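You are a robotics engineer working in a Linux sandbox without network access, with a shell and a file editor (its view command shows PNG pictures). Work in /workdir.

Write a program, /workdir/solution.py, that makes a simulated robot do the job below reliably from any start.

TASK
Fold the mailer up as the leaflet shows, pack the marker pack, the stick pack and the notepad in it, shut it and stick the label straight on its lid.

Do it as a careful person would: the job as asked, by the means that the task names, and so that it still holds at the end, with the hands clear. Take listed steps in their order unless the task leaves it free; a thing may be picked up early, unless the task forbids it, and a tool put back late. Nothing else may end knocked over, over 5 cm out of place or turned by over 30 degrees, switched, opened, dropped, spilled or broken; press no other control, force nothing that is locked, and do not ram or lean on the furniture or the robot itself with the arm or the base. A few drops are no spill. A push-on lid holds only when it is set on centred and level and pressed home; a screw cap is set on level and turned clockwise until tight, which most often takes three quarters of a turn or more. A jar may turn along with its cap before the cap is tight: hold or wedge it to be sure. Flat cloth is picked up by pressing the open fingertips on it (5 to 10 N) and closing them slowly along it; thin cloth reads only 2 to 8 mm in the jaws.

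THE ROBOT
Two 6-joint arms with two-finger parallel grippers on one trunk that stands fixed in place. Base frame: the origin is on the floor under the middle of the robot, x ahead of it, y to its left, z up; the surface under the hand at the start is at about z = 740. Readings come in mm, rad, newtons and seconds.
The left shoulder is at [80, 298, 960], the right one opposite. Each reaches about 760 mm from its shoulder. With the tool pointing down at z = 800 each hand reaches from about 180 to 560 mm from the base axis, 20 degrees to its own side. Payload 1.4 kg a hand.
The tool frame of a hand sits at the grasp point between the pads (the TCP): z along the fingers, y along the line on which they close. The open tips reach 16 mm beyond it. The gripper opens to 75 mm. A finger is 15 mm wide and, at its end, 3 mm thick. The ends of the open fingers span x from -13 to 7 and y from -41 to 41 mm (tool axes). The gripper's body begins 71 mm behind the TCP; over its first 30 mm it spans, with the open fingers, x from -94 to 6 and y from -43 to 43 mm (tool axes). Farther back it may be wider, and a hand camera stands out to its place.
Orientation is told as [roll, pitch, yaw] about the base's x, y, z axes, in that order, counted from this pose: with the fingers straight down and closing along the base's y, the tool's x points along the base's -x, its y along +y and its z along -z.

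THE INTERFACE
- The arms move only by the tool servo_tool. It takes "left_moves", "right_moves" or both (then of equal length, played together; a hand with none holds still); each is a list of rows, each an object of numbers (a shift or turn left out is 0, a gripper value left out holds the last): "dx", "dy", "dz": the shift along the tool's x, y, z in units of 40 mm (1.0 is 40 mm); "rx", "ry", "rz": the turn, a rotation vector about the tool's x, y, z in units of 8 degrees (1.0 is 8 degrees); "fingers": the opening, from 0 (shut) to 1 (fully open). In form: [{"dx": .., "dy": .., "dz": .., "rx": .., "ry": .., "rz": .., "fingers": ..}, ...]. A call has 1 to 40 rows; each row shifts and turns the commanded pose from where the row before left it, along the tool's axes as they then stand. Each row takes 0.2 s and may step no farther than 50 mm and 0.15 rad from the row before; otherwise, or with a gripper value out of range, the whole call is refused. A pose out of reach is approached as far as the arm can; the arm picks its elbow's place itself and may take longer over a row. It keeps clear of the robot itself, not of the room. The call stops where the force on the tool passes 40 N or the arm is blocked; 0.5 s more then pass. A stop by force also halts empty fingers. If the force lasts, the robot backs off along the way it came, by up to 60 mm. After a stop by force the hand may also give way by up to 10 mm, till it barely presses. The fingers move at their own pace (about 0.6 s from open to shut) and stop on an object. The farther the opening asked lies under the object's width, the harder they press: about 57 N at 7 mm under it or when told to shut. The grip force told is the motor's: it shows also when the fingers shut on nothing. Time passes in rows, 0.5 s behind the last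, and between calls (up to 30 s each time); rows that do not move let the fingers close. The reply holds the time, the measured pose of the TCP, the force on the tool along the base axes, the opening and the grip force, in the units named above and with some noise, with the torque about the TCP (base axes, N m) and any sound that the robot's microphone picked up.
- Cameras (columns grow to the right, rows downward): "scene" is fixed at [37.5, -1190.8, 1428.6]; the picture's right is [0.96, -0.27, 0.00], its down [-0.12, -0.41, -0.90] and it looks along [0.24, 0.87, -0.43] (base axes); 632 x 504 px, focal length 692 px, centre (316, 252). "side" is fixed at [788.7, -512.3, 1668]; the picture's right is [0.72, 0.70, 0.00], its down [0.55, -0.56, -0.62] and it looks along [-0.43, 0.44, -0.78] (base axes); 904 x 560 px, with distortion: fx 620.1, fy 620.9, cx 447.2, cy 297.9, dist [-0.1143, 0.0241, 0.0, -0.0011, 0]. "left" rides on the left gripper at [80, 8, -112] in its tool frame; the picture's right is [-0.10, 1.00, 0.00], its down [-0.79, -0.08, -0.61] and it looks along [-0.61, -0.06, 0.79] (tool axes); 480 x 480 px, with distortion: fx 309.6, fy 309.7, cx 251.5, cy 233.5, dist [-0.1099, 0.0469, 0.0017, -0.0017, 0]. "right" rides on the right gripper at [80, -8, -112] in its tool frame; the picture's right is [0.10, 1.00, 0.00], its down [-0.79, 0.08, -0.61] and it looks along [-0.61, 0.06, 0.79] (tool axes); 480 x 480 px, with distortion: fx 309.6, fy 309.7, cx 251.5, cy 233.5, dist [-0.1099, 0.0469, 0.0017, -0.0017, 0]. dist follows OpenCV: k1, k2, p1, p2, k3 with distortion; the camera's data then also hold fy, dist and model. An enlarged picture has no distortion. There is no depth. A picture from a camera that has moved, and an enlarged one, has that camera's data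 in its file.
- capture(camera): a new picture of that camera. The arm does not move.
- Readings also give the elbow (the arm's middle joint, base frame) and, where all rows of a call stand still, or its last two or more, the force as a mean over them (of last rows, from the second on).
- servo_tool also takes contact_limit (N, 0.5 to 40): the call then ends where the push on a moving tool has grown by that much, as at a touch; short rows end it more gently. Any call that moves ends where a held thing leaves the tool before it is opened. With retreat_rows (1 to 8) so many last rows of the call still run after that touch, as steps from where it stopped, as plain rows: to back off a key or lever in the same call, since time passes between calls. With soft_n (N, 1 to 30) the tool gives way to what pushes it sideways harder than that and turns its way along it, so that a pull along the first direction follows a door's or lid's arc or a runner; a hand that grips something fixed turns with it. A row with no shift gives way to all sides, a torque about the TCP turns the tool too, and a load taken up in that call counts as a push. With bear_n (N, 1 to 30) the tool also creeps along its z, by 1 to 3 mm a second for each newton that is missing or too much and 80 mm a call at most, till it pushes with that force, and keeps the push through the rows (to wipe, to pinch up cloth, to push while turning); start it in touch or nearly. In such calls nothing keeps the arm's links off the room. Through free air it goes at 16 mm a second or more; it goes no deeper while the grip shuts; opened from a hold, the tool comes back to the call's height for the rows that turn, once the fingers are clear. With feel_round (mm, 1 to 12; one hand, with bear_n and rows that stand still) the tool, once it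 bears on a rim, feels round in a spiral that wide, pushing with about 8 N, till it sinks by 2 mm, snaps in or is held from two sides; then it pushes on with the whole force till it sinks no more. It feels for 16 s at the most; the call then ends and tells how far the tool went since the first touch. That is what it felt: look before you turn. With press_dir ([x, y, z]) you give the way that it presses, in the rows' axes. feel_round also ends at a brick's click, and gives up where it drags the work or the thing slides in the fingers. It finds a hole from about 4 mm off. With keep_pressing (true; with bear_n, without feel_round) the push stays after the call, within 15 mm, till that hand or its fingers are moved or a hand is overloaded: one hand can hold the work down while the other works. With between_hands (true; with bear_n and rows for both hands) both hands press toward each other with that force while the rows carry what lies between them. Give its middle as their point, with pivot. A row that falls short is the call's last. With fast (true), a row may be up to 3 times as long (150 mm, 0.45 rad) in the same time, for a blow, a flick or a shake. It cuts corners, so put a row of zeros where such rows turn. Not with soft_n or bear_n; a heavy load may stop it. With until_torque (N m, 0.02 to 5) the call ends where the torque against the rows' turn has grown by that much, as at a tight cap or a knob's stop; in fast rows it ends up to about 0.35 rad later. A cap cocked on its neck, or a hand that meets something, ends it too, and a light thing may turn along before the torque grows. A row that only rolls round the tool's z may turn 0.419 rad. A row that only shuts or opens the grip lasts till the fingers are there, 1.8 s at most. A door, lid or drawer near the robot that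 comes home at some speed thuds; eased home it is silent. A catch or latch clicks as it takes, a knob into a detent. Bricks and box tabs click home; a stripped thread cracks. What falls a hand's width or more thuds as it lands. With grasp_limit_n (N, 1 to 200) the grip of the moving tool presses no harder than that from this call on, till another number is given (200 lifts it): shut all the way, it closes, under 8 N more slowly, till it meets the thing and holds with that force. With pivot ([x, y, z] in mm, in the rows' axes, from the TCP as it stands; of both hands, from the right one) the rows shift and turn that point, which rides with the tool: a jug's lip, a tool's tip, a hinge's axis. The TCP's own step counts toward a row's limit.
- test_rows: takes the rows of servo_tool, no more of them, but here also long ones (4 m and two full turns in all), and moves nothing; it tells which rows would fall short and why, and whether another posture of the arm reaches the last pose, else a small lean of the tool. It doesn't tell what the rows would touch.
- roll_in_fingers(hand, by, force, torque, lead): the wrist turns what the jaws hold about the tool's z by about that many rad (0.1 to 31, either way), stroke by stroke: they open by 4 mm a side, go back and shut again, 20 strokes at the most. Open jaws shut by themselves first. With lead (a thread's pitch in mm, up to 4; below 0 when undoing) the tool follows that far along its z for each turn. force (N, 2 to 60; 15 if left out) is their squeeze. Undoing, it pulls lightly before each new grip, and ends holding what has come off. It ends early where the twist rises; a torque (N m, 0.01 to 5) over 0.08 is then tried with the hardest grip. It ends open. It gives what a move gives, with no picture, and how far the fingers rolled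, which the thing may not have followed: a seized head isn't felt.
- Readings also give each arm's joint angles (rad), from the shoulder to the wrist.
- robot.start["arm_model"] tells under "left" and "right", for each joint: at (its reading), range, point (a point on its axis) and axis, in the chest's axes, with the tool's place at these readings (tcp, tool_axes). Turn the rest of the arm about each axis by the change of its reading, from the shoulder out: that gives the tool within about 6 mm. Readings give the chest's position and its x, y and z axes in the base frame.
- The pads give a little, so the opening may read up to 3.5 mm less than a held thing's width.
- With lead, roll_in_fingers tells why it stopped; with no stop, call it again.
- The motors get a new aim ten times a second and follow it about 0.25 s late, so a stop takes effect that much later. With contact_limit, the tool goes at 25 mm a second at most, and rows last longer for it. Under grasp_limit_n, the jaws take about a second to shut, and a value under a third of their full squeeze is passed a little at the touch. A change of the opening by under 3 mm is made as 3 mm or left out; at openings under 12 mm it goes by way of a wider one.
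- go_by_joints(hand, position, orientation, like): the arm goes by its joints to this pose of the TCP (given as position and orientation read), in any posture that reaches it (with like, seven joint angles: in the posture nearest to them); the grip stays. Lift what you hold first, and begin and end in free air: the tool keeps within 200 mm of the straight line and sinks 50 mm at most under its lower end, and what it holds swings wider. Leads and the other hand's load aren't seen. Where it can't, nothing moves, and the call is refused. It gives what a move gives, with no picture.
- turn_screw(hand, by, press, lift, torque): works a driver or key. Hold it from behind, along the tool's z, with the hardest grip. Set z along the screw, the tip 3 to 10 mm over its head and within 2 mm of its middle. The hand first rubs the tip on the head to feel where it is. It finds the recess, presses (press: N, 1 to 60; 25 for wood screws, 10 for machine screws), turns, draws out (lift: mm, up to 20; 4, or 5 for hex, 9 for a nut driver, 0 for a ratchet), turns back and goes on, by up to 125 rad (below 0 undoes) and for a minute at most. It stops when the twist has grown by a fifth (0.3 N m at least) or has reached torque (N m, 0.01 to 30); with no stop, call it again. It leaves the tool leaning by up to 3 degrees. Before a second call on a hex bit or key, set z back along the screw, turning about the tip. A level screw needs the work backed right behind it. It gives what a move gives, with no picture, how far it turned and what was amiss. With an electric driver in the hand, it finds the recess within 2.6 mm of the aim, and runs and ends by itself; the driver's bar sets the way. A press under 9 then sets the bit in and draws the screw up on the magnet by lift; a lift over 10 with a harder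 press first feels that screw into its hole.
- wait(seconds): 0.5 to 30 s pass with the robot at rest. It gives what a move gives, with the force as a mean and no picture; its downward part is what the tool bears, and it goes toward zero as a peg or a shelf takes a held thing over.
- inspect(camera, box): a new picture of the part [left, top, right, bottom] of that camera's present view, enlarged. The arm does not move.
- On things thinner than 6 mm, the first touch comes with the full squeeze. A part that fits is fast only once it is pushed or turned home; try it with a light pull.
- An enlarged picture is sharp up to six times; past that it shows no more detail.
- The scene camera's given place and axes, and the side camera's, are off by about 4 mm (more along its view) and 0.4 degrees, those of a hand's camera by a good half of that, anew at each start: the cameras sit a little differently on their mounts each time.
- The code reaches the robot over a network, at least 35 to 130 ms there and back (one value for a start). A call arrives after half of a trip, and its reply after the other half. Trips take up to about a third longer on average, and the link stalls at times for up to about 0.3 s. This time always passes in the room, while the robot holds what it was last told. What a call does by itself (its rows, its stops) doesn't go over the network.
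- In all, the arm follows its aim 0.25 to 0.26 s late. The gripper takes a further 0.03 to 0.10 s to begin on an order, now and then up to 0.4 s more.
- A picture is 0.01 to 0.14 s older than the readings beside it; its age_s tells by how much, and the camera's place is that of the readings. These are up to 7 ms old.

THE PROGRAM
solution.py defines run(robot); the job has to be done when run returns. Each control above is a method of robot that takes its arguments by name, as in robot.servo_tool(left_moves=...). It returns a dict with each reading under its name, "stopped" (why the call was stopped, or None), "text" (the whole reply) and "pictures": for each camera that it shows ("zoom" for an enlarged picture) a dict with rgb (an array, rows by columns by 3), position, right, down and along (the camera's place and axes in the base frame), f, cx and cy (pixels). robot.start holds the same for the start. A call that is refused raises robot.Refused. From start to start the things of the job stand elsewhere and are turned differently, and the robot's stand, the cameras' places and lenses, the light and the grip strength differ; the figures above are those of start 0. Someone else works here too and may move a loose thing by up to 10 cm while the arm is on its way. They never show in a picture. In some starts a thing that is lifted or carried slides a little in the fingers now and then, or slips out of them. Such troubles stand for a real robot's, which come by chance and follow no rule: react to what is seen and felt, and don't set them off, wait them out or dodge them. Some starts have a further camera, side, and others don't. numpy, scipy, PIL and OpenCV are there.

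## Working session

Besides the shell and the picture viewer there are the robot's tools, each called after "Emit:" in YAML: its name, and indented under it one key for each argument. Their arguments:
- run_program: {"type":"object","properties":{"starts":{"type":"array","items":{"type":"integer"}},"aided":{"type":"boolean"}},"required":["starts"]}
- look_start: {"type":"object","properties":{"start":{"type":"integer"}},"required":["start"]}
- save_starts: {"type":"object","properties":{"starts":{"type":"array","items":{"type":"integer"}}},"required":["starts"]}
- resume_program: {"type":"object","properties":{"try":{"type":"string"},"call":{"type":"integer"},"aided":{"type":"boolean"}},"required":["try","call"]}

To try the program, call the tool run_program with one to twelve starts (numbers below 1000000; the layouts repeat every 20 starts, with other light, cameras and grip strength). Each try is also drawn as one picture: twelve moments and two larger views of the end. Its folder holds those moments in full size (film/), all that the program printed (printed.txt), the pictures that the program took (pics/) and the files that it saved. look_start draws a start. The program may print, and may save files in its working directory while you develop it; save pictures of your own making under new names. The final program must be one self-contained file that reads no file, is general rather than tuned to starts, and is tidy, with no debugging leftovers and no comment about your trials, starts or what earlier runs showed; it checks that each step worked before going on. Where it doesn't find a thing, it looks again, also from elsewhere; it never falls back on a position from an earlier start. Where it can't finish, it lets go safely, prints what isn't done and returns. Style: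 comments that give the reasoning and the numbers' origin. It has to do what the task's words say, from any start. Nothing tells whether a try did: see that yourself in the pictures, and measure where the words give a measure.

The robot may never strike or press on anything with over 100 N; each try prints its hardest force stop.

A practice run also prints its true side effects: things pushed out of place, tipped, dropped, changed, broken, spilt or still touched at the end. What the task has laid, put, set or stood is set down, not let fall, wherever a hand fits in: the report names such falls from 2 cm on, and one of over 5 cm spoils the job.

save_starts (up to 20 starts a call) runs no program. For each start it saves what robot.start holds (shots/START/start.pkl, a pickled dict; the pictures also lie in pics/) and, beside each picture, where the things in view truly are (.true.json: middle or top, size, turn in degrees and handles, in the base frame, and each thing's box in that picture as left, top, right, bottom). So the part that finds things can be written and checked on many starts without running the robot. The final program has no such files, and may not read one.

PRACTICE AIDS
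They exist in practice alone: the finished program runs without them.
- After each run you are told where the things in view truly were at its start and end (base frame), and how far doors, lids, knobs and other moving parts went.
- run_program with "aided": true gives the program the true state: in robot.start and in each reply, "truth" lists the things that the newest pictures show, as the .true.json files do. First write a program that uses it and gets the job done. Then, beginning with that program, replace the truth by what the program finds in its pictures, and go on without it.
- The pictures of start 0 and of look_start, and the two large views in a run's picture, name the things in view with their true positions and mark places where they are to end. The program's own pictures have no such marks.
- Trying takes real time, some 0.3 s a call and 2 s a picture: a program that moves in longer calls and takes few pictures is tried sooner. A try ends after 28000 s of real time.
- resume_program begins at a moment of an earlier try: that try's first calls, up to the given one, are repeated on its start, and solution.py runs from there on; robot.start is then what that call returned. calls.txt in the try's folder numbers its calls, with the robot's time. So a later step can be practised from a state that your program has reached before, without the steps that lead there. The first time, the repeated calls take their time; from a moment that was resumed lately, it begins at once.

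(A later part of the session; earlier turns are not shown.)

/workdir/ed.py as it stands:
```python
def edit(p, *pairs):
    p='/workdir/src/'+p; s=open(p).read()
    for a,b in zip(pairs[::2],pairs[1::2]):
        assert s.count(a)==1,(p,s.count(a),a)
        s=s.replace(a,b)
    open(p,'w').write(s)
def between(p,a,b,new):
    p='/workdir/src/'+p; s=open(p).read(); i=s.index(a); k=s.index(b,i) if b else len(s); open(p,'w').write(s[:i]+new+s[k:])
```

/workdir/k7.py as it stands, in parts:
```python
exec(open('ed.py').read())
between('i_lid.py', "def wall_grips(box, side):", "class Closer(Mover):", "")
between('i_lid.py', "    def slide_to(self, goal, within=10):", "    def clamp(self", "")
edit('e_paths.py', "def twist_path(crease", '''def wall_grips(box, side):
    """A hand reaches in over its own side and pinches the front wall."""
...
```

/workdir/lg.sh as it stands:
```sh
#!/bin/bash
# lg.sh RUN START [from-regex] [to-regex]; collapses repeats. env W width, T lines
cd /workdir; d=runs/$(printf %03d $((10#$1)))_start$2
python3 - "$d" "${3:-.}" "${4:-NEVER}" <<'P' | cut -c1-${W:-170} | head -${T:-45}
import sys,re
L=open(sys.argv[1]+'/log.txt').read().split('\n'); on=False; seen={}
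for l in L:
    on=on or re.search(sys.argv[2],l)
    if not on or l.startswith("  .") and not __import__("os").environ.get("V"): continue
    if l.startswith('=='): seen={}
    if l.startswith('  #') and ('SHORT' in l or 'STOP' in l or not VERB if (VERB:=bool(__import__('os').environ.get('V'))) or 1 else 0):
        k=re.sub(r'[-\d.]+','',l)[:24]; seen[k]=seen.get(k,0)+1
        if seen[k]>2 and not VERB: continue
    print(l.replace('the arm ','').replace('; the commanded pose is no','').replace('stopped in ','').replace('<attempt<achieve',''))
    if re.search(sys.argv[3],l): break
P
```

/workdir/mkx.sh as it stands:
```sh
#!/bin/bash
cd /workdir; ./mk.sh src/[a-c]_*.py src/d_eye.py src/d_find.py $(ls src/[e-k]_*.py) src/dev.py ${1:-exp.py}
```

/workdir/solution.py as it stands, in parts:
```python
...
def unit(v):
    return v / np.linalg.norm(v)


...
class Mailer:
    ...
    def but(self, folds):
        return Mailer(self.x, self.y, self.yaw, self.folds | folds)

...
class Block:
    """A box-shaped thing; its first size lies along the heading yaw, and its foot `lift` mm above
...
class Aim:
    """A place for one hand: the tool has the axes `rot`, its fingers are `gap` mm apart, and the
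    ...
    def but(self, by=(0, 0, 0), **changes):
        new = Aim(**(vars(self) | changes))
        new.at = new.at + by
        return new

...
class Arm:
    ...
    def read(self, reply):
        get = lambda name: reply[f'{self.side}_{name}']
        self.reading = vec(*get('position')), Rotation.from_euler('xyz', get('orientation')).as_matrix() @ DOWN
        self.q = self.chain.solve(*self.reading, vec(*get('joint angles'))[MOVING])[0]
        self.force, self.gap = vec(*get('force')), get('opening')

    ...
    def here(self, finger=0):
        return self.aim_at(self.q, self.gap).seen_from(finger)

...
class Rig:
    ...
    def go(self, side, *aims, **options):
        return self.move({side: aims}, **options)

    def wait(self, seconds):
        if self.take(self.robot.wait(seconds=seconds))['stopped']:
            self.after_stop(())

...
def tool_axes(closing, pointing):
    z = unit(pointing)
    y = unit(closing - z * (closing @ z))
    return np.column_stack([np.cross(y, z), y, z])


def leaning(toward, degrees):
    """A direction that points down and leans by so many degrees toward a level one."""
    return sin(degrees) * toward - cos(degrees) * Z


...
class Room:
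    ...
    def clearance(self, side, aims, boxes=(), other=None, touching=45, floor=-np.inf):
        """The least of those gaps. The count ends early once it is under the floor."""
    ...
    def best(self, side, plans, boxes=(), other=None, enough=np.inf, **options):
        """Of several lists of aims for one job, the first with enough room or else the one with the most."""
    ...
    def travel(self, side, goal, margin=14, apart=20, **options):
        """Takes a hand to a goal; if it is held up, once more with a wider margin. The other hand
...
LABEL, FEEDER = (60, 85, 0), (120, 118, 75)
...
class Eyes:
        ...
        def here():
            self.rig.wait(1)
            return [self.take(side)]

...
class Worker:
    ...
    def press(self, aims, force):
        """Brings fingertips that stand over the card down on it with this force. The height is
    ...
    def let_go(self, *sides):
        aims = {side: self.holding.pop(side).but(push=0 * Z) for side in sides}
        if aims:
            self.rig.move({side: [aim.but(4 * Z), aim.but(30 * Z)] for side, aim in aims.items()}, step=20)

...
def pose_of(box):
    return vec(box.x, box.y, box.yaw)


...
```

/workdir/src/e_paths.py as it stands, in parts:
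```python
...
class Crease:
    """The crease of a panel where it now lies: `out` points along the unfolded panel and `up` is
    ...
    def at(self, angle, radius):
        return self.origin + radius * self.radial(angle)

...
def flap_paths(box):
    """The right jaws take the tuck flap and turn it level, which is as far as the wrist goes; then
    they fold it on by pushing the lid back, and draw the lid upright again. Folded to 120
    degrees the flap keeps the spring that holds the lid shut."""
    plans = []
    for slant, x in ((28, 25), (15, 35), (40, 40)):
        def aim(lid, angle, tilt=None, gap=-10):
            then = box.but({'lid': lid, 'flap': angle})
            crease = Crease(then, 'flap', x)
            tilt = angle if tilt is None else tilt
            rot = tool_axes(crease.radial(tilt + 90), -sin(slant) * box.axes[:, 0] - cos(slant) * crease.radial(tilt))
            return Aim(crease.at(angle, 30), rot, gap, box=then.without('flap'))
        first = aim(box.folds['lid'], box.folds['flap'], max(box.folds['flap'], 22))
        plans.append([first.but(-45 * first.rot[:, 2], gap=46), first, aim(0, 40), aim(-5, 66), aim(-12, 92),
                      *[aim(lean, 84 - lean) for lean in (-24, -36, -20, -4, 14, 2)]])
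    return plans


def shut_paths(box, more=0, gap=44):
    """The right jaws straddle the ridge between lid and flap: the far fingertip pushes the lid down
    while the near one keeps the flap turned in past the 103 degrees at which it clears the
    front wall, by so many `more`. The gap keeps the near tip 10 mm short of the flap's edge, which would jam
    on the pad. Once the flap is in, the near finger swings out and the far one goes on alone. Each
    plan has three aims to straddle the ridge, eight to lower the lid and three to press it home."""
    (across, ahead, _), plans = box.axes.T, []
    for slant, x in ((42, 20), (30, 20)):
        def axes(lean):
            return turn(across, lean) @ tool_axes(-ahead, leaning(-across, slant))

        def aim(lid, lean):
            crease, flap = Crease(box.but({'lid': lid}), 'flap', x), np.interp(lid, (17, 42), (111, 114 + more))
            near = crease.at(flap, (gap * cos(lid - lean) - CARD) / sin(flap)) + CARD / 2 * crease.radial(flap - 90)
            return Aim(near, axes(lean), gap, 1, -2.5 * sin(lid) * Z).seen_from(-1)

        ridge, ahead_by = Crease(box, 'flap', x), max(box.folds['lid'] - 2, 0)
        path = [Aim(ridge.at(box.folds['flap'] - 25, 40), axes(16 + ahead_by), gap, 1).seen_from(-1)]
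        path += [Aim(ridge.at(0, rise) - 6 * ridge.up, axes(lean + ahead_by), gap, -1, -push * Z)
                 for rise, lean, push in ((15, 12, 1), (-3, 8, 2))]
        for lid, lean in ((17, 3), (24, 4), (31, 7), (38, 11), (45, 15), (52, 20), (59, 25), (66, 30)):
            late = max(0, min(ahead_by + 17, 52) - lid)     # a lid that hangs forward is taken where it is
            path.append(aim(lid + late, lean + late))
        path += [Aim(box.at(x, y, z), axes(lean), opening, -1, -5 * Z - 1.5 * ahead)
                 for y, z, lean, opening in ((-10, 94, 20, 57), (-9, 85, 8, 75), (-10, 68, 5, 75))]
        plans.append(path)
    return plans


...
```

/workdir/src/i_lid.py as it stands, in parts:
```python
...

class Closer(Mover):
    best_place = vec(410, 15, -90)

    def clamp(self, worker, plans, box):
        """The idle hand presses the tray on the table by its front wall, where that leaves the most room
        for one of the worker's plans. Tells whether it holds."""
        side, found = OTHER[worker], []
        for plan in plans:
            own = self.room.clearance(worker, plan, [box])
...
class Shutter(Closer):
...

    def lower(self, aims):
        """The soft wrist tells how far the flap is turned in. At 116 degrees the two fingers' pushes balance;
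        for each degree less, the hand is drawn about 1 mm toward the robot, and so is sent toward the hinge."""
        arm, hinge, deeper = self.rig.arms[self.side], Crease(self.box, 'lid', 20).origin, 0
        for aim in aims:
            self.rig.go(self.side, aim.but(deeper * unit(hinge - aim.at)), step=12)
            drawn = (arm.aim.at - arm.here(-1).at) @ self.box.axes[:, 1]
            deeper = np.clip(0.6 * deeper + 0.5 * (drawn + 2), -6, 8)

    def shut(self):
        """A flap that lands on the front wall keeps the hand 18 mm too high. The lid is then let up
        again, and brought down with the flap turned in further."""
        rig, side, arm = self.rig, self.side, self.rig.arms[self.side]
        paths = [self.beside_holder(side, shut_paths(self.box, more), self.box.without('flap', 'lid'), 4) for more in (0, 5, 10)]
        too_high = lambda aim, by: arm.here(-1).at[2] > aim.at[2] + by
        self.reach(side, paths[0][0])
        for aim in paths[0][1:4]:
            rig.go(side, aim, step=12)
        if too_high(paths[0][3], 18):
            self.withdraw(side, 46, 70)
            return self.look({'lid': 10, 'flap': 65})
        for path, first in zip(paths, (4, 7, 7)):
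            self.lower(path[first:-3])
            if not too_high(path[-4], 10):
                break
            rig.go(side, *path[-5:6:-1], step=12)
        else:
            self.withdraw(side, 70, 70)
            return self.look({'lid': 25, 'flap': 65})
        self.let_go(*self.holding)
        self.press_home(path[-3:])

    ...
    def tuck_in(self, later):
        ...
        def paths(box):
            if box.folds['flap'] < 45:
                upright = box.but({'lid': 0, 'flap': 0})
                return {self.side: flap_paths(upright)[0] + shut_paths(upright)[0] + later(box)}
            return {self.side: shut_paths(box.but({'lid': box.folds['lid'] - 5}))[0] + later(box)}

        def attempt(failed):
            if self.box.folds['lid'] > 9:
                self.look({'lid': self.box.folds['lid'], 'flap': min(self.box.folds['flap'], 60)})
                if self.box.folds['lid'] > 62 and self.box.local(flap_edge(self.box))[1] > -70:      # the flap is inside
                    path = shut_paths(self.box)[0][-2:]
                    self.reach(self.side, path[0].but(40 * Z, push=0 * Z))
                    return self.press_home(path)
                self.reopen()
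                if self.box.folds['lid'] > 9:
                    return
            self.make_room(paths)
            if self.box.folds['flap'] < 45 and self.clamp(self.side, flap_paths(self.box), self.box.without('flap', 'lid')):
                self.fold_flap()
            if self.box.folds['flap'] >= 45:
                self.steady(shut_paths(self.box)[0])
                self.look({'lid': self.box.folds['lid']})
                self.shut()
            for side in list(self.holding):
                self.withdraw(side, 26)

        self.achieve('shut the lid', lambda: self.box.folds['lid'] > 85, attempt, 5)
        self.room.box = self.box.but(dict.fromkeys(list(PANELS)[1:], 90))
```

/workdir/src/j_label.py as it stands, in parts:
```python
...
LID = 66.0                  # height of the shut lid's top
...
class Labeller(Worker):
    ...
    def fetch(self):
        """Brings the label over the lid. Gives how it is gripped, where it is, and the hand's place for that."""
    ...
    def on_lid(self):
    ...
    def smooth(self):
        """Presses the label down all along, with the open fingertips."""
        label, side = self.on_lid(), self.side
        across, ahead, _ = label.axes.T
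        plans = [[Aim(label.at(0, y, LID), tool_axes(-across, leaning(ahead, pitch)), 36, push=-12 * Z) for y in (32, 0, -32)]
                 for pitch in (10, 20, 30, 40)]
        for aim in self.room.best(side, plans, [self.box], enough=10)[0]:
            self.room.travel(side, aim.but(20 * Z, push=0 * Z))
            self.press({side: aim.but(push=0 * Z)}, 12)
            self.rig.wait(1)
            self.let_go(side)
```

```bash
cd /workdir && V=1 T=40 W=220 ./lg.sh 122 122 "== label done" "== smooth"; V=1 T=30 W=160 ./lg.sh 122 168 "== label done" "== smooth"
```

```text
== label done, call 897, 2491s real, cpu 228, clock 1816
  .#898 travel l(-101,-39,170) e(5,1,-1) F(-3,-2,0) o0    > 
  .#901 travel r(85,-69,173) e(-2,3,2) F(1,-5,-1) o14    > 
 #905 look4 [454,-27,-80] e(0,1)-0.2 sh0.82 wing-=95-5
  .#906 travel l(-378,-104,189) e(2,-2,-1) F(-1,4,1) o0    > 
  .#907 travel r(-19,-36,206) e(0,-1,0) F(3,-5,-2) o14    > 
  .#910 travel r(-9,-57,200) e(1,-1,1) F(1,-2,-1) o14    > 
  .#913 travel r(26,19,81) e(3,-10,-5) F(-2,3,-2) o37    > 
  .#914 press r(19,34,72) e(-4,5,9) F(0,0,1) o37    > 
  .#915 press r(20,34,67) e(-3,5,1) F(-3,4,14) o37    > at=(453,-27,-80,0)
  .#916 press r(19,37,70) e(-4,8,3) F(-2,4,16) o37    > 
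  #918 let_go r(24,23,97) e(1,-6,-1) F(-1,1,-2) o37  IK4  > 
  .#919 travel r(15,17,105) e(-8,20,19) F(4,1,21) o37    > 
  #920 STOP: row 2 (right hand): the force on the tool passed its limit at 62 N (the readings are from
  #920 press r(13,22,119) e(-10,25,56) F(3,-5,-1) o37    > 
  .#921 press r(26,-12,71) e(3,-9,5) F(2,-2,30) o37    > 
  .#922 press r(32,-26,65) e(9,-23,-5) F(4,-8,6) o37    > lid=92 flap=88 L=(455,-49,806,-79,2,804,808)
  .#924 let_go r(27,-6,94) e(4,-3,-3) F(-1,0,-2) o37    > at=(454,-26,-80,0) L=(455,-48,806,-79,2,804,808)
  .#925 travel r(26,-36,84) e(2,-1,-2) F(-2,5,-1) o37    > 
  .#926 press r(27,-39,64) e(3,-4,1) F(0,2,13) o37    > 
  .#927 press r(27,-39,64) e(3,-4,-2) F(2,-4,11) o37    > 
  .#928 press r(27,-39,64) e(3,-4,-2) F(1,-1,11) o37    > 
  .#930 let_go r(26,-37,93) e(2,-2,-2) F(-1,1,-2) o37    > 
== smooth done, call 930, 2552s real, cpu 236, clock 1873
== label done, call 959, 2463s real, cpu 209, clock 1830
  .#960 travel l(-107,41,168) e(-2,-2,-3) F(-3,-3,-2) o0    > 
  .#963 travel r(75,-83,171) e(-2,1,0) F(0,-4,0) o14    > 
 #967 look4 [440,8,-73] e(0,0)+0.1 sh0.84 wing-=94-4
  .#968 travel l(-354,-53,193) e(-2,-4,3) F(0,5,1) o0    > 
  .#969 travel r(-22,-35,205) e(1,-3,0) F(2,-5,-2) o14    > 
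  .#972 travel r(-15,-57,199) e(2,-2,0) F(2,-5,-3) o14    > 
  .#975 travel r(18,31,87) e(0,-1,1) F(1,-6,-1) o36    > 
  .#976 press r(18,27,68) e(0,-4,5) F(-1,6,7) o36    > 
  .#977 press r(18,27,66) e(0,-4,0) F(2,-7,8) o36    > 
  .#978 press r(18,27,65) e(1,-5,1) F(0,4,16) o36    > 
  .#980 let_go r(17,28,96) e(-1,-3,0) F(2,-6,-2) o36    > 
  .#981 travel r(16,-3,85) e(-2,-3,-1) F(-2,7,0) o36    > 
  .#982 press r(16,-3,66) e(-2,-3,3) F(1,-3,9) o37    > 
  .#983 press r(16,-4,65) e(-2,-3,-1) F(1,-3,9) o36    > 
  .#984 press r(16,-4,64) e(-2,-4,-1) F(-1,1,14) o36    > 
  .#986 let_go r(16,-3,95) e(-1,-3,-1) F(-1,2,-2) o36    > 
  .#987 travel r(15,-35,84) e(-2,-2,-2) F(-2,6,0) o36    > 
  .#988 press r(16,-35,64) e(-1,-3,1) F(-1,2,10) o36    > L=(444,-9,806,-73,2,804,808)
  .#989 press r(16,-35,64) e(-1,-3,-2) F(-1,3,10) o36    > 
  .#990 press r(16,-35,64) e(-1,-3,-1) F(2,-5,9) o36    > 
  .#992 let_go r(16,-34,94) e(-2,-2,0) F(0,1,-2) o36    > 
== smooth done, call 992, 2514s real, cpu 212, clock 1881
```

```bash
cd /workdir && sed -n 140,336p src/a_geo.py
```

```text
        """A point of the mailer's frame (z from the table up) in the base frame."""
        return vec(self.x, self.y, TABLE) + self.axes @ vec(x, y, z)

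    def local(self, points):
        return (points - self.at(0, 0)) @ self.axes

    def frames(self):
        """For each panel (R, t): R @ (x, y, 0) + t is where its flat point (x, y) now is."""
        frames = {'base': (self.axes, self.at(0, 0, CARD / 2))}
        for name, (parent, point, axis, _) in PANELS.items():
            if parent:
                (rot, shift), own, point = frames[parent], turn(axis, self.folds[name]), vec(*point, 0)
                frames[name] = rot @ own, shift + rot @ (point - own @ point)
        return frames

    def moved(self, changes):
        """The mailer after these changes of x, y, yaw and folds."""
        x, y, yaw = (getattr(self, name) + changes.get(name, 0) for name in POSE)
        return Mailer(x, y, yaw, {name: angle + changes.get(name, 0) for name, angle in self.folds.items()})

    def hulls(self):
        return [np.array(PANELS[name][3]) @ rot[:, :2].T + shift for name, (rot, shift) in self.frames().items()]

    def slabs(self):
        return [(*frame, tuple(PANELS[name][3]), CARD) for name, frame in self.frames().items()]


class Block:
    """A box-shaped thing; its first size lies along the heading yaw, and its foot `lift` mm above
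    the table."""

    def __init__(self, x, y, yaw, size, lift=0.0):
        self.x, self.y, self.yaw, self.size, self.lift = x, y, yaw, vec(*size), lift

    axes, at, local = Mailer.axes, Mailer.at, Mailer.local

    def moved(self, changes):
        return Block(*(getattr(self, name) + changes.get(name, 0) for name in POSE), self.size, self.lift)

    @property
    def outline(self):
        return vec((1, -1), (1, 1), (-1, 1), (-1, -1)) * self.size[:2] / 2

    @property
    def rim(self):
        """Points all round the block's foot."""
        return rim(tuple(map(tuple, self.outline)))[0] @ self.axes.T + self.at(0, 0)

    def hulls(self):
        return [np.array([self.at(*corner, self.lift + z) for corner in self.outline for z in (0, self.size[2])])]

    def flat_gap(self, points):
        """The distance of points from the block, as seen from above."""
        return np.linalg.norm(np.maximum(abs(self.local(points)[..., :2]) - self.size[:2] / 2, 0), axis=-1)

    def gap(self, spheres):
        beyond = np.abs(self.local(spheres[:, :3]) - (self.lift + self.size[2] / 2) * Z) - self.size / 2
        return (np.linalg.norm(np.maximum(beyond, 0), axis=1) - spheres[:, 3]).min()


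# ------------------------------------------------------------------ the arms

MOVING = [0, 1, 3, 4, 5, 6]      # of the seven joints that are read, the third is fixed
# How hard each joint holds its aim (N m/rad), from how far it gives under a known push.
STIFFNESS = vec(300, 330, 300, 15, 13, 7)
# How far friction keeps each joint behind its aim, from the readings after free moves.
FRICTION = np.radians([0.1, 0.28, 0.25, 1.1, 0.9, 0.95])


def _beads(a, b, radius_a, radius_b):
    """Spheres (x, y, z, radius) that fill a tapered rod."""
    a, b = vec(*a, radius_a), vec(*b, radius_b)
    count = int(np.linalg.norm(b[:3] - a[:3]) / max(6, 0.7 * min(radius_a, radius_b))) + 1
    return a + np.arange(count + 1)[:, None] / count * (b - a)


def placed(spheres, position, rot):
    return np.column_stack([spheres[:, :3] @ rot.T + position, spheres[:, 3]])


@functools.cache
def gripper_spheres(gap):
    """The gripper in its tool frame: the body and two triangular blades."""
    parts = [_beads((-82, y, -86), (-6, y, -86), 15, 15) for y in (-30, 0, 30)]
    for s in (-1, 1):
        y = s * gap / 2
        parts += [_beads((tip, y + 2 * s, 13), (root, y + 13 * s, -68), 3, 13)
                  for tip, root in ((3, -5), (-3, -42), (-4, -80))]
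    return np.vstack(parts)


class Chain:
    """Kinematics of one arm, from the model that the robot gives at the start."""

    def __init__(self, start, side):
        model, chest = start['arm_model'][side], vec(*start['chest position'])
        camera = (92, 8 if side == 'left' else -8, -123)
        self.behind = np.vstack([_beads((-14, 0, -135), camera, 8, 8), [[*camera, 20]],     # camera and roll motor
                                 _beads((-44, 0, -120), (-44, 0, -166), 32, 32)])
        self.zero = vec(*model['at'])[MOVING]
        self.limits = np.array(model['range'])[MOVING]
        self.points = np.array(model['point'])[MOVING] + chest
        self.axes = np.array([unit(vec(*model['axis'][i])) for i in MOVING])
        self.tcp = vec(*model['tcp']) + chest
        self.tool = Rotation.from_matrix(np.array(model['tool_axes']).T).as_matrix()
        self.ahead, _, points, axes = self.links(self.solve(vec(350, self.points[0, 1], 860), DOWN, self.zero)[0])
        self.levers = np.cross(axes, self.ahead - points)

    def off_by(self, error):
        """The arm as it truly is: six offsets of the joints, then a shift and a turn of the whole.
        Straight ahead of the shoulder the place of the tool reads right, whatever the offsets."""
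        true, rot = copy.copy(self), turn(error[9:])
        shift = self.ahead + error[6:9] - error[:6] @ self.levers
        true.points, true.tcp = ((points - self.ahead) @ rot.T + shift for points in (self.points, self.tcp))
        true.zero, true.axes, true.tool = self.zero - error[:6], self.axes @ rot.T, rot @ self.tool
        return true

    def links(self, q):
        rot, shift, points, axes = np.eye(3), np.zeros(3), [], []
        for point, axis, angle in zip(self.points, self.axes, q - self.zero):
            points.append(rot @ point + shift)
            axes.append(rot @ axis)
            own = turn(axis * angle)
            rot, shift = rot @ own, shift + rot @ (point - own @ point)
        return rot @ self.tcp + shift, rot @ self.tool, np.array(points), np.array(axes)

    def pose(self, q):
        return self.links(q)[:2]

    def solve(self, position, rotation, q):
        """Joint angles near q for a pose, and the miss in mm (a radian counts as 200 mm)."""
        for _ in range(60):
            p, rot, points, axes = self.links(q)
            error = np.r_[position - p, 200 * cv2.Rodrigues(rotation @ rot.T)[0].ravel()]
            if np.abs(error).max() < 0.02:
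                break
            jac = np.r_[np.cross(axes, p - points).T, 200 * axes.T]
            step = np.linalg.solve(jac.T @ jac + 25 * np.eye(6), jac.T @ error)
            q = np.clip(q + step * min(1, 0.4 / np.abs(step).max()), *self.limits.T)
        return q, np.linalg.norm(error)

    def give(self, q, point, force):
        """How far the joints give when the tool pushes with this force at this point."""
        _, _, points, axes = self.links(q)
        return np.cross(axes, point - points) @ force / 1000 / STIFFNESS

    def handy(self, q):
        """Whether the arm is neither folded up so far that its camera meets the upper arm, nor near full
        stretch (the elbow at 14 degrees), where it locks and reads forces wrongly."""
        p, rot, points, _ = self.links(q)
        return q[2] > np.radians(30) and sphere_gap(placed(self.behind, p, rot), _beads(points[1], points[2], 45, 38)) > 0

    def spheres(self, q, gap, load):
        """The whole arm as spheres: load, gripper, roll motor, wrist motor and bracket, forearm, elbow."""
        p, rot, points, axes = self.links(q)
        hand = placed(np.vstack([load, gripper_spheres(5 * int(np.ceil(max(gap, 0) / 5))), self.behind]), p, rot)
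        wrist = p + rot @ vec(-44, 0, -166)
        outward = unit(points[4] - wrist)
        # The forearm is cranked: it starts 60 mm beside the elbow and is 245 mm long.
        crank = points[3] + turn(axes[2], 13.8) @ unit(points[2] - points[3]) * 245
        return np.vstack([hand, _beads(wrist, wrist + 55 * outward, 35, 42), _beads(wrist + 35 * outward, points[3], 36, 45),
                          _beads(points[3], (points[3] + crank) / 2, 38, 42), _beads((points[3] + crank) / 2, crank, 42, 70),
                          _beads(points[2], (points[1] + points[2]) / 2, 68, 38)])


def sphere_gap(a, b):
    return (cdist(a[:, :3], b[:, :3]) - a[:, None, 3] - b[None, :, 3]).min()


def arms_gap(a, b):
    """The gap between two arms, each given as (true spheres, spheres as read). The robot stops a
    move that would bring the latter within some 15 mm of each other."""
    return min(sphere_gap(a[0], b[0]), sphere_gap(a[1], b[1]) - 15)


def outline_distance(points, outline):
    """Distance of 2-D points from a convex outline; 0 inside it."""
    a = np.array(outline, float)
    edge = np.roll(a, -1, 0) - a
    rel = points[:, None] - a
    along = np.clip((rel * edge).sum(2) / (edge * edge).sum(1), 0, 1)
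    side = edge[:, 0] * rel[..., 1] - edge[:, 1] * rel[..., 0]
    outside = (side > 0).any(1) & (side < 0).any(1)
    return np.linalg.norm(rel - along[..., None] * edge, axis=2).min(1) * outside


def panel_gaps(spheres, mailer):
    gaps = {}
    for name, (rot, shift) in mailer.frames().items():
        if name in mailer.worked:
            continue
        local = (spheres[:, :3] - shift) @ rot
        gaps[name] = (np.hypot(outline_distance(local[:, :2], PANELS[name][3]), local[:, 2])
                      - spheres[:, 3] - CARD / 2).min()
    return gaps
```

```bash
cd /workdir && grep -E "STOP|!!|NOT FOUND|UNFIN|CRASH" runs/122_*/log.txt | grep -v start174 | grep -v "label is" | cut -c1-190; for x in "163 248" "164 640" "164 659"; do set -- $x; echo "--- $x"; grep -B7 -A4 "#$2 STOP" runs/122_start$1/log.txt | cut -c1-170; done
```

```text
runs/122_start122/log.txt:  #920 STOP: stopped in row 2 (right hand): the force on the tool passed its limit at 62 N (the readings are from
runs/122_start158/log.txt:  #488 STOP: stopped in row 3 (left hand): the held thing left the tool; the commanded pose is now the measured o
runs/122_start161/log.txt: #716 stick pack NOT FOUND
runs/122_start163/log.txt:  #248 STOP: stopped in row 1 (right hand): the force on the tool passed its limit at 40 N (the readings are from
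runs/122_start164/log.txt:  #640 STOP: stopped in row 3 (left hand): the force on the tool passed its limit at 48 N (the readings are from 
runs/122_start164/log.txt:  #659 STOP: stopped in row 5 (left hand): the force on the tool passed its limit at 40 N (the readings are from 
runs/122_start166/log.txt:  #520 STOP: stopped in row 3 (right hand): the held thing left the tool; the commanded pose is now the measured 
runs/122_start168/log.txt:  #534 STOP: stopped in row 3 (left hand): the held thing left the tool; the commanded pose is now the measured o
runs/122_start168/log.txt:  #588 STOP: stopped in row 3 (right hand): the held thing left the tool; the commanded pose is now the measured 
--- 163 248
  .#235 press r(22,20,5) e(-3,-5,5) F(2,3,8) o0    > at=(418,17,-90,0)
  .#236 press r(25,18,-1) e(0,-7,-4) F(0,2,26) o0    > at=(417,18,-90,0)
  .#237 press r(26,17,-4) e(1,-8,-5) F(0,1,30) o0    > 
  .#238 travel l(-29,-136,19) e(3,3,-1) F(-3,-2,1) o37    > 
  .#245 touch left -5.9
  .#246 peel l(-35,-126,-5) e(-3,2,1) F(-2,-13,6) o37    > 
  .#247 peel l(-36,-123,-4) e(-4,5,2) F(4,-14,6) o37 r(26,13,-6) e(1,-12,-7) F(1,11,29) o0    > at=(418,18,-90,0)
  #248 STOP: stopped in row 1 (right hand): the force on the tool passed its limit at 40 N (the readings are from
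  #248 peel l(-36,-124,-3) e(-4,4,0) F(2,-1,-1) o35 r(21,19,5) e(-4,-6,4) F(3,2,11) o0    > at=(421,18,-91,0) front=2
  .#249 peel l(-38,-119,2) e(-6,9,2) F(-2,-11,-3) o36 r(26,11,-7) e(1,-14,-8) F(0,13,35) o0    > front=4
  .#250 peel l(-38,-119,6) e(-6,9,2) F(-1,-12,-4) o36 r(26,11,-7) e(1,-14,-8) F(-1,15,35) o0    > front=7
  .#251 peel l(-38,-118,9) e(-6,9,2) F(0,-13,-5) o36 r(26,11,-7) e(1,-14,-8) F(1,13,36) o0    > front=10
--- 164 640
  .#628 withdraw l(-60,-65,45) e(2,-1,-2) F(0,1,1) o26    > at=(379,195,-76,0) lid=0
  .#629 withdraw l(-84,-64,82) e(4,0,-2) F(0,0,-2) o26    > 
  .#630 travel l(0,-46,200) e(-1,-5,-1) F(-2,-3,-2) o26    > 
  .#633 travel r(114,-112,127) e(-1,-1,-1) F(2,-2,1) o24    > 
 #637 look4 [379,195,-76] e(0,1)-0.1 sh0.89 
  .#638 travel r(487,-211,189) e(-1,2,-1) F(-1,-3,-1) o24    > 
  .#639 travel l(-21,-5,26) e(-1,-5,-2) F(1,1,3) o0    > 
  #640 STOP: stopped in row 3 (left hand): the force on the tool passed its limit at 48 N (the readings are from 
  #640 press l(-18,-2,7) e(2,-2,7) F(0,0,1) o0    > at=(381,194,-76,0)
  .#641 press l(-22,-6,0) e(-2,-6,-3) F(-5,-6,33) o0    > 
  .#642 press l(-22,-5,4) e(-2,-5,-3) F(1,2,13) o0    > 
  .#643 travel r(235,30,45) e(0,-4,0) F(1,-1,2) o8    > 
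--- 164 659
  .#651 seat r(99,40,36) e(-2,6,7) F(0,-3,2) o8    > top+=57 inner+=122
  .#653 bear r(100,39,35) e(-1,5,5) F(0,-2,6) o8    > top+=58
  .#654 bear r(103,38,30) e(3,4,2) F(1,-4,22) o8    > inner+=121
  .#655 bear r(106,35,25) e(5,1,-5) F(3,-7,25) o8    > top+=59 inner+=120
  .#656 bear r(107,34,22) e(6,0,-6) F(4,-7,27) o8    > 
  .#657 bear r(107,34,21) e(6,0,-6) F(2,-6,29) o8    > 
  .#658 bear r(107,34,21) e(6,0,-6) F(3,-5,29) o8    > 
  #659 STOP: stopped in row 5 (left hand): the force on the tool passed its limit at 40 N (the readings are from 
  .#660 after_stop l(-23,-5,4) e(-3,-5,-3) F(-1,-2,22) o0    > top+=60 inner+=119
  #660 seat r(99,39,26) e(-2,5,-2) F(-2,4,4) o10    > 
  .#661 seat r(100,36,28) e(-1,2,-1) F(-5,8,-1) o9    > at=(379,195,-77,0)
  .#663 bear r(100,35,25) e(0,1,-4) F(-2,5,2) o9    > 
```

```bash
cd /workdir && cat src/g_pack.py
```

```text
# ------------------------------------------------------------------ the packs

# Each pack's place in the tray: y of its middle, height of its foot, and the tool's lean away from
# the lid. The notepad lies on the other two and ends 20 mm under the lid.
STOWAGE = {'marker pack': (32, 3, 19), 'stick pack': (-21, 3, 3), 'notepad': (2, 24, 13)}
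GRIP_DEPTH = 12        # of the fingertips under a pack's top


class HemmedIn(Unfinished):
    """A pack can be neither gripped nor nudged."""


class Packer(Mover):
    def grips(self, side, thing):
        """Aims that take a pack across its width, as far as the hand has room for them. The jaws open as
        wide as they can with their tips 8 mm from the neighbours."""
        tips = lambda gap: np.array([thing.at(x, y * gap / 2) for x in (-12, 0, 12) for y in (-1, 1)])
        gaps = [gap for gap in np.linspace(75, thing.size[1] + 16, 4) if all(own.flat_gap(tips(gap)).min() > 8 for own in self.room.things.values())]
        grips = [Aim(thing.at(0, 0, thing.size[2] - GRIP_DEPTH), thing.axes @ turn(Z, yaw) @ turn(Y, pitch) @ DOWN, gap)
                 for gap in gaps[:1] for pitch in (0, 20, -20, 35, -35) for yaw in (0, 180)]
        return [grip for grip in grips if self.room.clearance(side, [grip, grip.but(70 * Z)], [self.box], floor=5) > 5]

    def best_carry(self, side, name, places):
        """The grip and the place to let go with the most room, or None where no grip has any.
        places(thing, grip) gives the choices for the latter."""
        room, thing = self.room, self.room.things[name]
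        with room.without(name):
            plans = [[grip, place, place.but(90 * Z)] for grip in self.grips(side, thing) for place in places(thing, grip)]
            plan, gap = room.best(side, plans, [self.box], enough=20) if plans else (None, -np.inf)
        return plan[:2] if gap > -8 else None     # the spheres are some 8 mm bigger than the hand

    def shift_for(self, side, thing):
        """The shortest shift over free table after which the jaws can get at a pack, even if it goes
        20 mm less far or 10 mm farther; None if there is none."""
        free = np.min([self.free_map(), self.apart_from(pose_of(self.box)[None]), self.room.green], axis=0)
        inward, now = unit(vec(400 - thing.x, -330 * SIGN[side] - thing.y, 0)), on_map(free, thing.rim).min()
        slid = lambda shift: thing.moved(dict(x=shift[0], y=shift[1]))
        for far, angle in itertools.product((50, 80, 110, 140), sorted(range(-180, 180, 20), key=abs)):
            way = turn(Z, angle) @ inward
            if (all(on_map(free, thing.rim + own * way).min() >= min(15, now - 5 + own / 5) for own in range(10, far + 11, 10))
                    and all(self.grips(side, slid(own * way)) for own in (far - 20, far + 10))):
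                return far * way
        return None

    def nudge(self, side, name):
        """Slides a pack that the jaws cannot get at, with the fingertips on its top."""
        room, thing = self.room, self.room.things[name]
        with room.without(name):
            top, shift = thing.at(0, 0, thing.size[2]), self.shift_for(side, thing)
            if shift is None:
                raise HemmedIn(f'the {name} is hemmed in')
            (_, start, end), _ = self.fingertip(side, [[top + 50 * Z, top, top + shift]], push=-5 * Z, leans=(20, 38, 52))
        self.reach(side, start.but(35 * Z))
        floor = self.rig.touch(side, start.but(15 * Z), 28)
        if floor and floor.at[2] < top[2] + 15:
            self.rig.go(side, floor.but(push=-5 * Z), end.but(floor.at - start.at, push=-5 * Z + 2 * unit(shift)), step=15)
            room.things[name] = thing.moved(dict(x=shift[0], y=shift[1]))
        self.rig.go(side, self.rig.arms[side].here().but(40 * Z, gap=0), step=15)

    def apart_from(self, poses):
        """How far each cell is from the mailer at any of these poses."""
        mask = np.ones(MAP.shape[:2], np.uint8)
        for pose in poses:
            for hull in Mailer(*pose, self.box.folds).hulls():
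                cv2.fillConvexPoly(mask, cv2.convexHull(np.int32((hull[:, 1::-1] - MAP[0, 0, 1::-1]) / CELL + 0.5)), 0)
        return CELL * ndimage.distance_transform_edt(mask)

    def over_pack(self, side, name, places):
        """Brings the hand over a pack, till that is seen to lie where the hand is about to go. Gives the
        grip and the place."""
        for _ in range(7):
            thing, plan = self.room.things[name], self.best_carry(side, name, places)
            if not plan:
                self.nudge(side, name)
                self.eyes.find_pack(name, side)
                continue
            self.reach(side, plan[0].but(70 * Z))
            seen = self.eyes.find_pack(name, side, from_here=True)
            along, across, _ = thing.local(seen.at(0, 0))
            if plan[0].rot[2, 2] > -0.99 and abs(along) < 45:       # a leaning hand sees the pack's far end in glare
                along, self.room.things[name] = 0, Block(*thing.at(0, across)[:2], seen.yaw, thing.size)
            if np.hypot(along, across) < 25 and abs(wrap(2 * (seen.yaw - thing.yaw))) < 30:
                plan = self.best_carry(side, name, places)
                if plan:
                    return plan
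        raise Unfinished(f'could not get at the {name}')

    def hand_for(self, name):
        return 'left' if self.room.things[name].y > -60 else 'right'

    def carry(self, name, places):
        """Takes a pack and sets it down at one of the places. Tells whether it got there."""
        rig, room = self.rig, self.room
        side = self.hand_for(name)
        arm, (grip, place) = rig.arms[side], self.over_pack(side, name, places)
        self.reach(side, grip.but(35 * Z))
        thing = room.things.pop(name)
        _, width, height = thing.size
        # Far from the blank the hand's height is known to 10 mm only, so the tips feel for the table.
        floor = rig.touch(side, grip.but(4 * Z), 24)
        if floor and floor.at[2] > TABLE + height - 4:      # a finger stands on a pack
            rig.go(side, grip.but(70 * Z), step=20)
            room.things[name] = thing
            return False
        taken = (floor or grip.but(-12 * Z)).but((height - GRIP_DEPTH - 2) * Z)
        rig.go(side, taken, step=10)
        rig.go(side, taken.but(gap=-10), grasp_limit_n=12)       # light cartons: no harder than this
        rig.wait(1)
        still_held = lambda: abs(arm.gap - width) < 6
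        lattice = [thing.at(x, y, height / 2) for x in np.linspace(-1, 1, 7) * (thing.size[0] / 2 - 8) for y in (10 - width / 2, width / 2 - 10)]
        arm.load = np.c_[(lattice - grip.tcp) @ grip.rot, np.full(14, 14)]
        shut = lambda aim, rise=0: aim.but(rise * Z, gap=-10)

        def bring(aim):
            """Tells whether the pack stands there; where the hand is stopped 2 cm too high, it rises again."""
            above = shut(aim, 90 if aim.box else 35)
            if not (room.travel(side, above, carrying=True, step=25) and still_held()):
                return False
            if rig.go(side, shut(aim, 16), step=15, carrying=True):
                rig.touch(side, shut(aim, 10), 20, 5)
            if arm.here().at[2] > aim.at[2] + 20 and still_held():
                rig.go(side, above, step=15, carrying=True)
                return False
            return True

        arrived = still_held() and rig.go(side, shut(taken, 35), step=15, carrying=True) and still_held() and bring(place)
        if not arrived and still_held():
            bring(taken)
        arm.load, room.things[name], aim = arm.load[:0], thing, arm.aim.but(gap=min(75, max(arm.gap, width) + 7))
        rig.go(side, aim, grasp_limit_n=200)
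        rig.go(side, aim.but(-80 * aim.rot[:, 2]), step=20)
        return arrived

    def set_aside(self, name, apart):
        """Sets a pack down on free table, if it lies where the map `apart` is below 0."""
        room = self.room
        for _ in range(3):
            thing = room.things[name]
            if on_map(apart, thing.rim).min() >= 0:
                return
            with room.without(name):
                free = np.min([apart - 12, self.free_map() - 35, room.green - 10], axis=0)
            spots = [Block(x, y, yaw, thing.size) for x in range(230, 600, 20) for y in range(150, 620, 20) for yaw in range(0, 180, 30)]
            spot = min(spots, key=lambda own: 10 * max(0, -on_map(free, own.rim).min()) + np.hypot(own.x - 380, own.y - 400) / 2
                       + np.hypot(own.x - thing.x, own.y - thing.y) / 4 + abs(wrap(2 * (own.yaw - thing.yaw))) / 6)
            if self.carry(name, lambda thing, grip: [Aim(spot.at(*thing.local(grip.at)), spot.axes @ turn(Z, yaw) @ thing.axes.T @ grip.rot, grip.gap)
                                                     for yaw in (0, 180)]):
                room.things[name] = spot
            self.eyes.find_pack(name, self.hand_for(name))

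    def lay_out(self):
        """Brings the blank to where it is folded, its lid pointing away from the robot. The packs are to
        keep off its way there, and farther off that place; it has to make do with those that cannot be moved."""
        with self.room.without(*PACKS):
            goal = self.place_for(tray_paths, most=120)
            poses = np.vstack([pose_of(self.box), self.route(goal)])
        way = poses[np.linalg.norm((poses - poses[0]) * (1, 1, 3), axis=1) > 10]
        for name in sorted(PACKS, key=lambda name: self.room.things[name].x):
            with contextlib.suppress(HemmedIn):
                self.set_aside(name, np.minimum(self.apart_from(np.vstack([way, poses[-1]])) - 15, self.apart_from(poses[-1:]) - 55))
        self.look()
        self.drag_to(self.place_for(tray_paths, most=120))

    def clear_around(self, name):
        """Sets the neighbours of a pack aside, if it can be neither gripped nor nudged."""
        room, side, thing = self.room, self.hand_for(name), self.room.things[name]
        with room.without(name):
            if self.grips(side, thing) or self.shift_for(side, thing) is not None:
                return
            others = [other for other in PACKS if other in room.things]
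        for other in others:
            with contextlib.suppress(HemmedIn):
                self.set_aside(other, np.minimum(self.apart_from(pose_of(self.box)[None]) - 55, thing.flat_gap(MAP) - 130))

    def pack(self, name):
        y, z, lean = STOWAGE[name]

        def places(thing, grip):
            box, (_, width, height) = self.box, thing.size
            return [Aim(box.at(0, y, z + height - GRIP_DEPTH + abs(sin(lean)) * width / 2), box.axes @ turn(X, lean) @ turn(Z, yaw) @ thing.axes.T @ grip.rot,
                        width + 7, box=box) for yaw in (0, 180)]

        def attempt(failed):
            self.clear_around(name)
            carried = self.carry(name, places)
            self.look()
            if self.eyes.in_tray(name, z):
                del self.room.things[name]
            elif not self.eyes.seek_pack(name, 'left'):
                if not carried:
                    raise Unfinished(f'the {name} is out of sight')
                del self.room.things[name]      # it was let go in the tray and lies nowhere else

        self.achieve(f'pack the {name}', lambda: name not in self.room.things, attempt)
```

```bash
cd /workdir && rm -rf src_122 && cp -r src src_122 && python3 - <<'P'
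exec(open('ed.py').read())
edit('e_paths.py',
"np.interp(lid, (17, 42), (111, 114 + more))", "np.interp(lid, (17, 38, 66), (111, 113 + more, 118 + more))",
"ridge.at(box.folds['flap'] - 25, 40)", "ridge.at(box.folds['flap'] - 20, 44)",
"ridge.at(0, rise) - 6 * ridge.up, axes", "ridge.at(0, rise) + ridge.up, axes",
"first, aim(0, 40), aim(-5, 66)", "first, aim(0, max(40, box.folds['flap'])), aim(-5, 66)")
edit('i_lid.py',
"""        arm, hinge, deeper = self.rig.arms[self.side], Crease(self.box, 'lid', 20).origin, 0
        for aim in aims:
            self.rig.go(self.side, aim.but(deeper * unit(hinge - aim.at)), step=12)
            drawn = (arm.aim.at - arm.here(-1).at) @ self.box.axes[:, 1]
            deeper = np.clip(0.6 * deeper + 0.5 * (drawn + 2), -6, 8)
""",
"""        hinge, deeper = Crease(self.box, 'lid', 20).origin, 0
        for aim in aims:
            self.rig.go(self.side, aim.but(deeper * unit(hinge - aim.at)), step=12)
            deeper = np.clip(0.6 * deeper + 0.5 * (self.drawn() + 2), -6, 8)
""",
'''    def lower(self, aims):
        """The soft wrist tells how far the flap is turned in. At 116 degrees the two fingers' pushes balance;
        for each degree less, the hand is drawn about 1 mm toward the robot, and so is sent toward the hinge."""
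''',
'''    def drawn(self):
        """The soft wrist tells how far the flap is turned in. At 116 degrees the two fingers' pushes balance;
        for each degree less, the hand is drawn about 1 mm toward the robot."""
        arm = self.rig.arms[self.side]
        return (arm.aim.at - arm.here(-1).at) @ self.box.axes[:, 1]

    def lower(self, aims):
        """The farther the hand is drawn off, the more it is sent toward the hinge, which turns the flap in."""
''',
"if too_high(paths[0][3], 18):", "if too_high(paths[0][3], 18) or self.drawn() > 6:      # the ridge is not between the fingers",
"            if box.folds['flap'] < 45:\n", "            if box.folds['flap'] < FOLDED:\n",
"if self.box.folds['flap'] < 45 and self.clamp", "if self.box.folds['flap'] < FOLDED and self.clamp",
"if self.box.folds['flap'] >= 45:", "if self.box.folds['flap'] > FOLDED - 5:",
"attempt, 5)", "attempt, 4)",
"class Closer(Mover):", "FOLDED = 59     # with the tuck flap standing up more than this, a finger on it only pushes the lid over\n\n\nclass Closer(Mover):")
between('j_label.py', "        label, side = self.on_lid(), self.side\n        across, ahead, _ = label.axes.T\n", None,
'''        label, side = self.on_lid(), self.side
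        across, ahead, _ = label.axes.T
        for y in (32, 0, -32):
            aims = [Aim(label.at(0, y - short, LID), tool_axes(-across, leaning(ahead, pitch)), 36)
                    for short in (0, 12) for pitch in (10, 20, 30, 40, 50)]
            plans = [[aim, aim.but(-5 * Z, push=-12 * Z), aim.but(30 * Z)] for aim in aims]
            (aim, *_), space = self.room.best(side, plans, [self.box], enough=10)
            if space > 0 and self.room.travel(side, aim.but(20 * Z)):
                self.press({side: aim}, 12)
                self.rig.wait(1)
                self.let_go(side)
''')
P
cat > t9.py <<'P'
OFFLINE=True
exec(open('solution.py').read())
import pickle
for run,cp in (('122_start122','label'),('122_start168','label'),('122_start163','label')):
    rig,room,eyes,spy=fetch(f'{run}/cp_{cp}')
    box=room.box; print(run,pose_of(box))
    label=Block(*box.at(20,0)[:2],box.yaw,LABEL,LID); across,ahead,_=label.axes.T
    for y in (32,0,-32):
        aims = [Aim(label.at(0, y - short, LID), tool_axes(-across, leaning(ahead, pitch)), 36) for short in (0, 12) for pitch in (10, 20, 30, 40, 50)]
        print(y,[round(max(-99,room.clearance('right',[aim, aim.but(-5 * Z, push=-12 * Z), aim.but(30 * Z)],[box]))) for aim in aims])
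P
./mkx.sh; export OMP_NUM_THREADS=1 OPENBLAS_NUM_THREADS=1; python3 t9.py
```

```text
built
122_start122 [455.6 -26.3 -80.5]
32 [-99, 31, 28, 23, 17, 33, 31, 28, 23, 17]
0 [33, 31, 28, 23, 17, 33, 31, 28, 23, 17]
-32 [33, 31, 28, 23, 18, 33, 31, 28, 25, 22]
122_start168 [439.9   7.5 -72.6]
32 [33, 31, 28, 23, 17, 33, 31, 28, 23, 17]
0 [33, 31, 28, 23, 17, 33, 31, 28, 23, 17]
-32 [33, 31, 28, 23, 18, 33, 31, 28, 25, 22]
122_start163 [441.6  21.8 -73.4]
32 [-99, 31, 28, 23, 17, 33, 31, 28, 23, 17]
0 [33, 31, 28, 23, 17, 33, 31, 28, 23, 17]
-32 [33, 31, 28, 23, 18, 33, 31, 28, 25, 22]
```

```bash
cd /workdir && python3 - <<'P'
exec(open('ed.py').read())
edit('j_label.py',
"""            aims = [Aim(label.at(0, y - short, LID), tool_axes(-across, leaning(ahead, pitch)), 36)
                    for short in (0, 12) for pitch in (10, 20, 30, 40, 50)]
            plans = [[aim, aim.but(-5 * Z, push=-12 * Z), aim.but(30 * Z)] for aim in aims]
""","""            aims = [Aim(label.at(0, y, LID), tool_axes(-across, leaning(ahead, pitch)), 36) for pitch in (12, 24, 36, 48)]
            plans = [[aim, aim.but(-5 * Z, push=-12 * Z), aim.but(50 * Z)] for aim in aims]
""")
P
./mkx.sh
```

```text
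built
```

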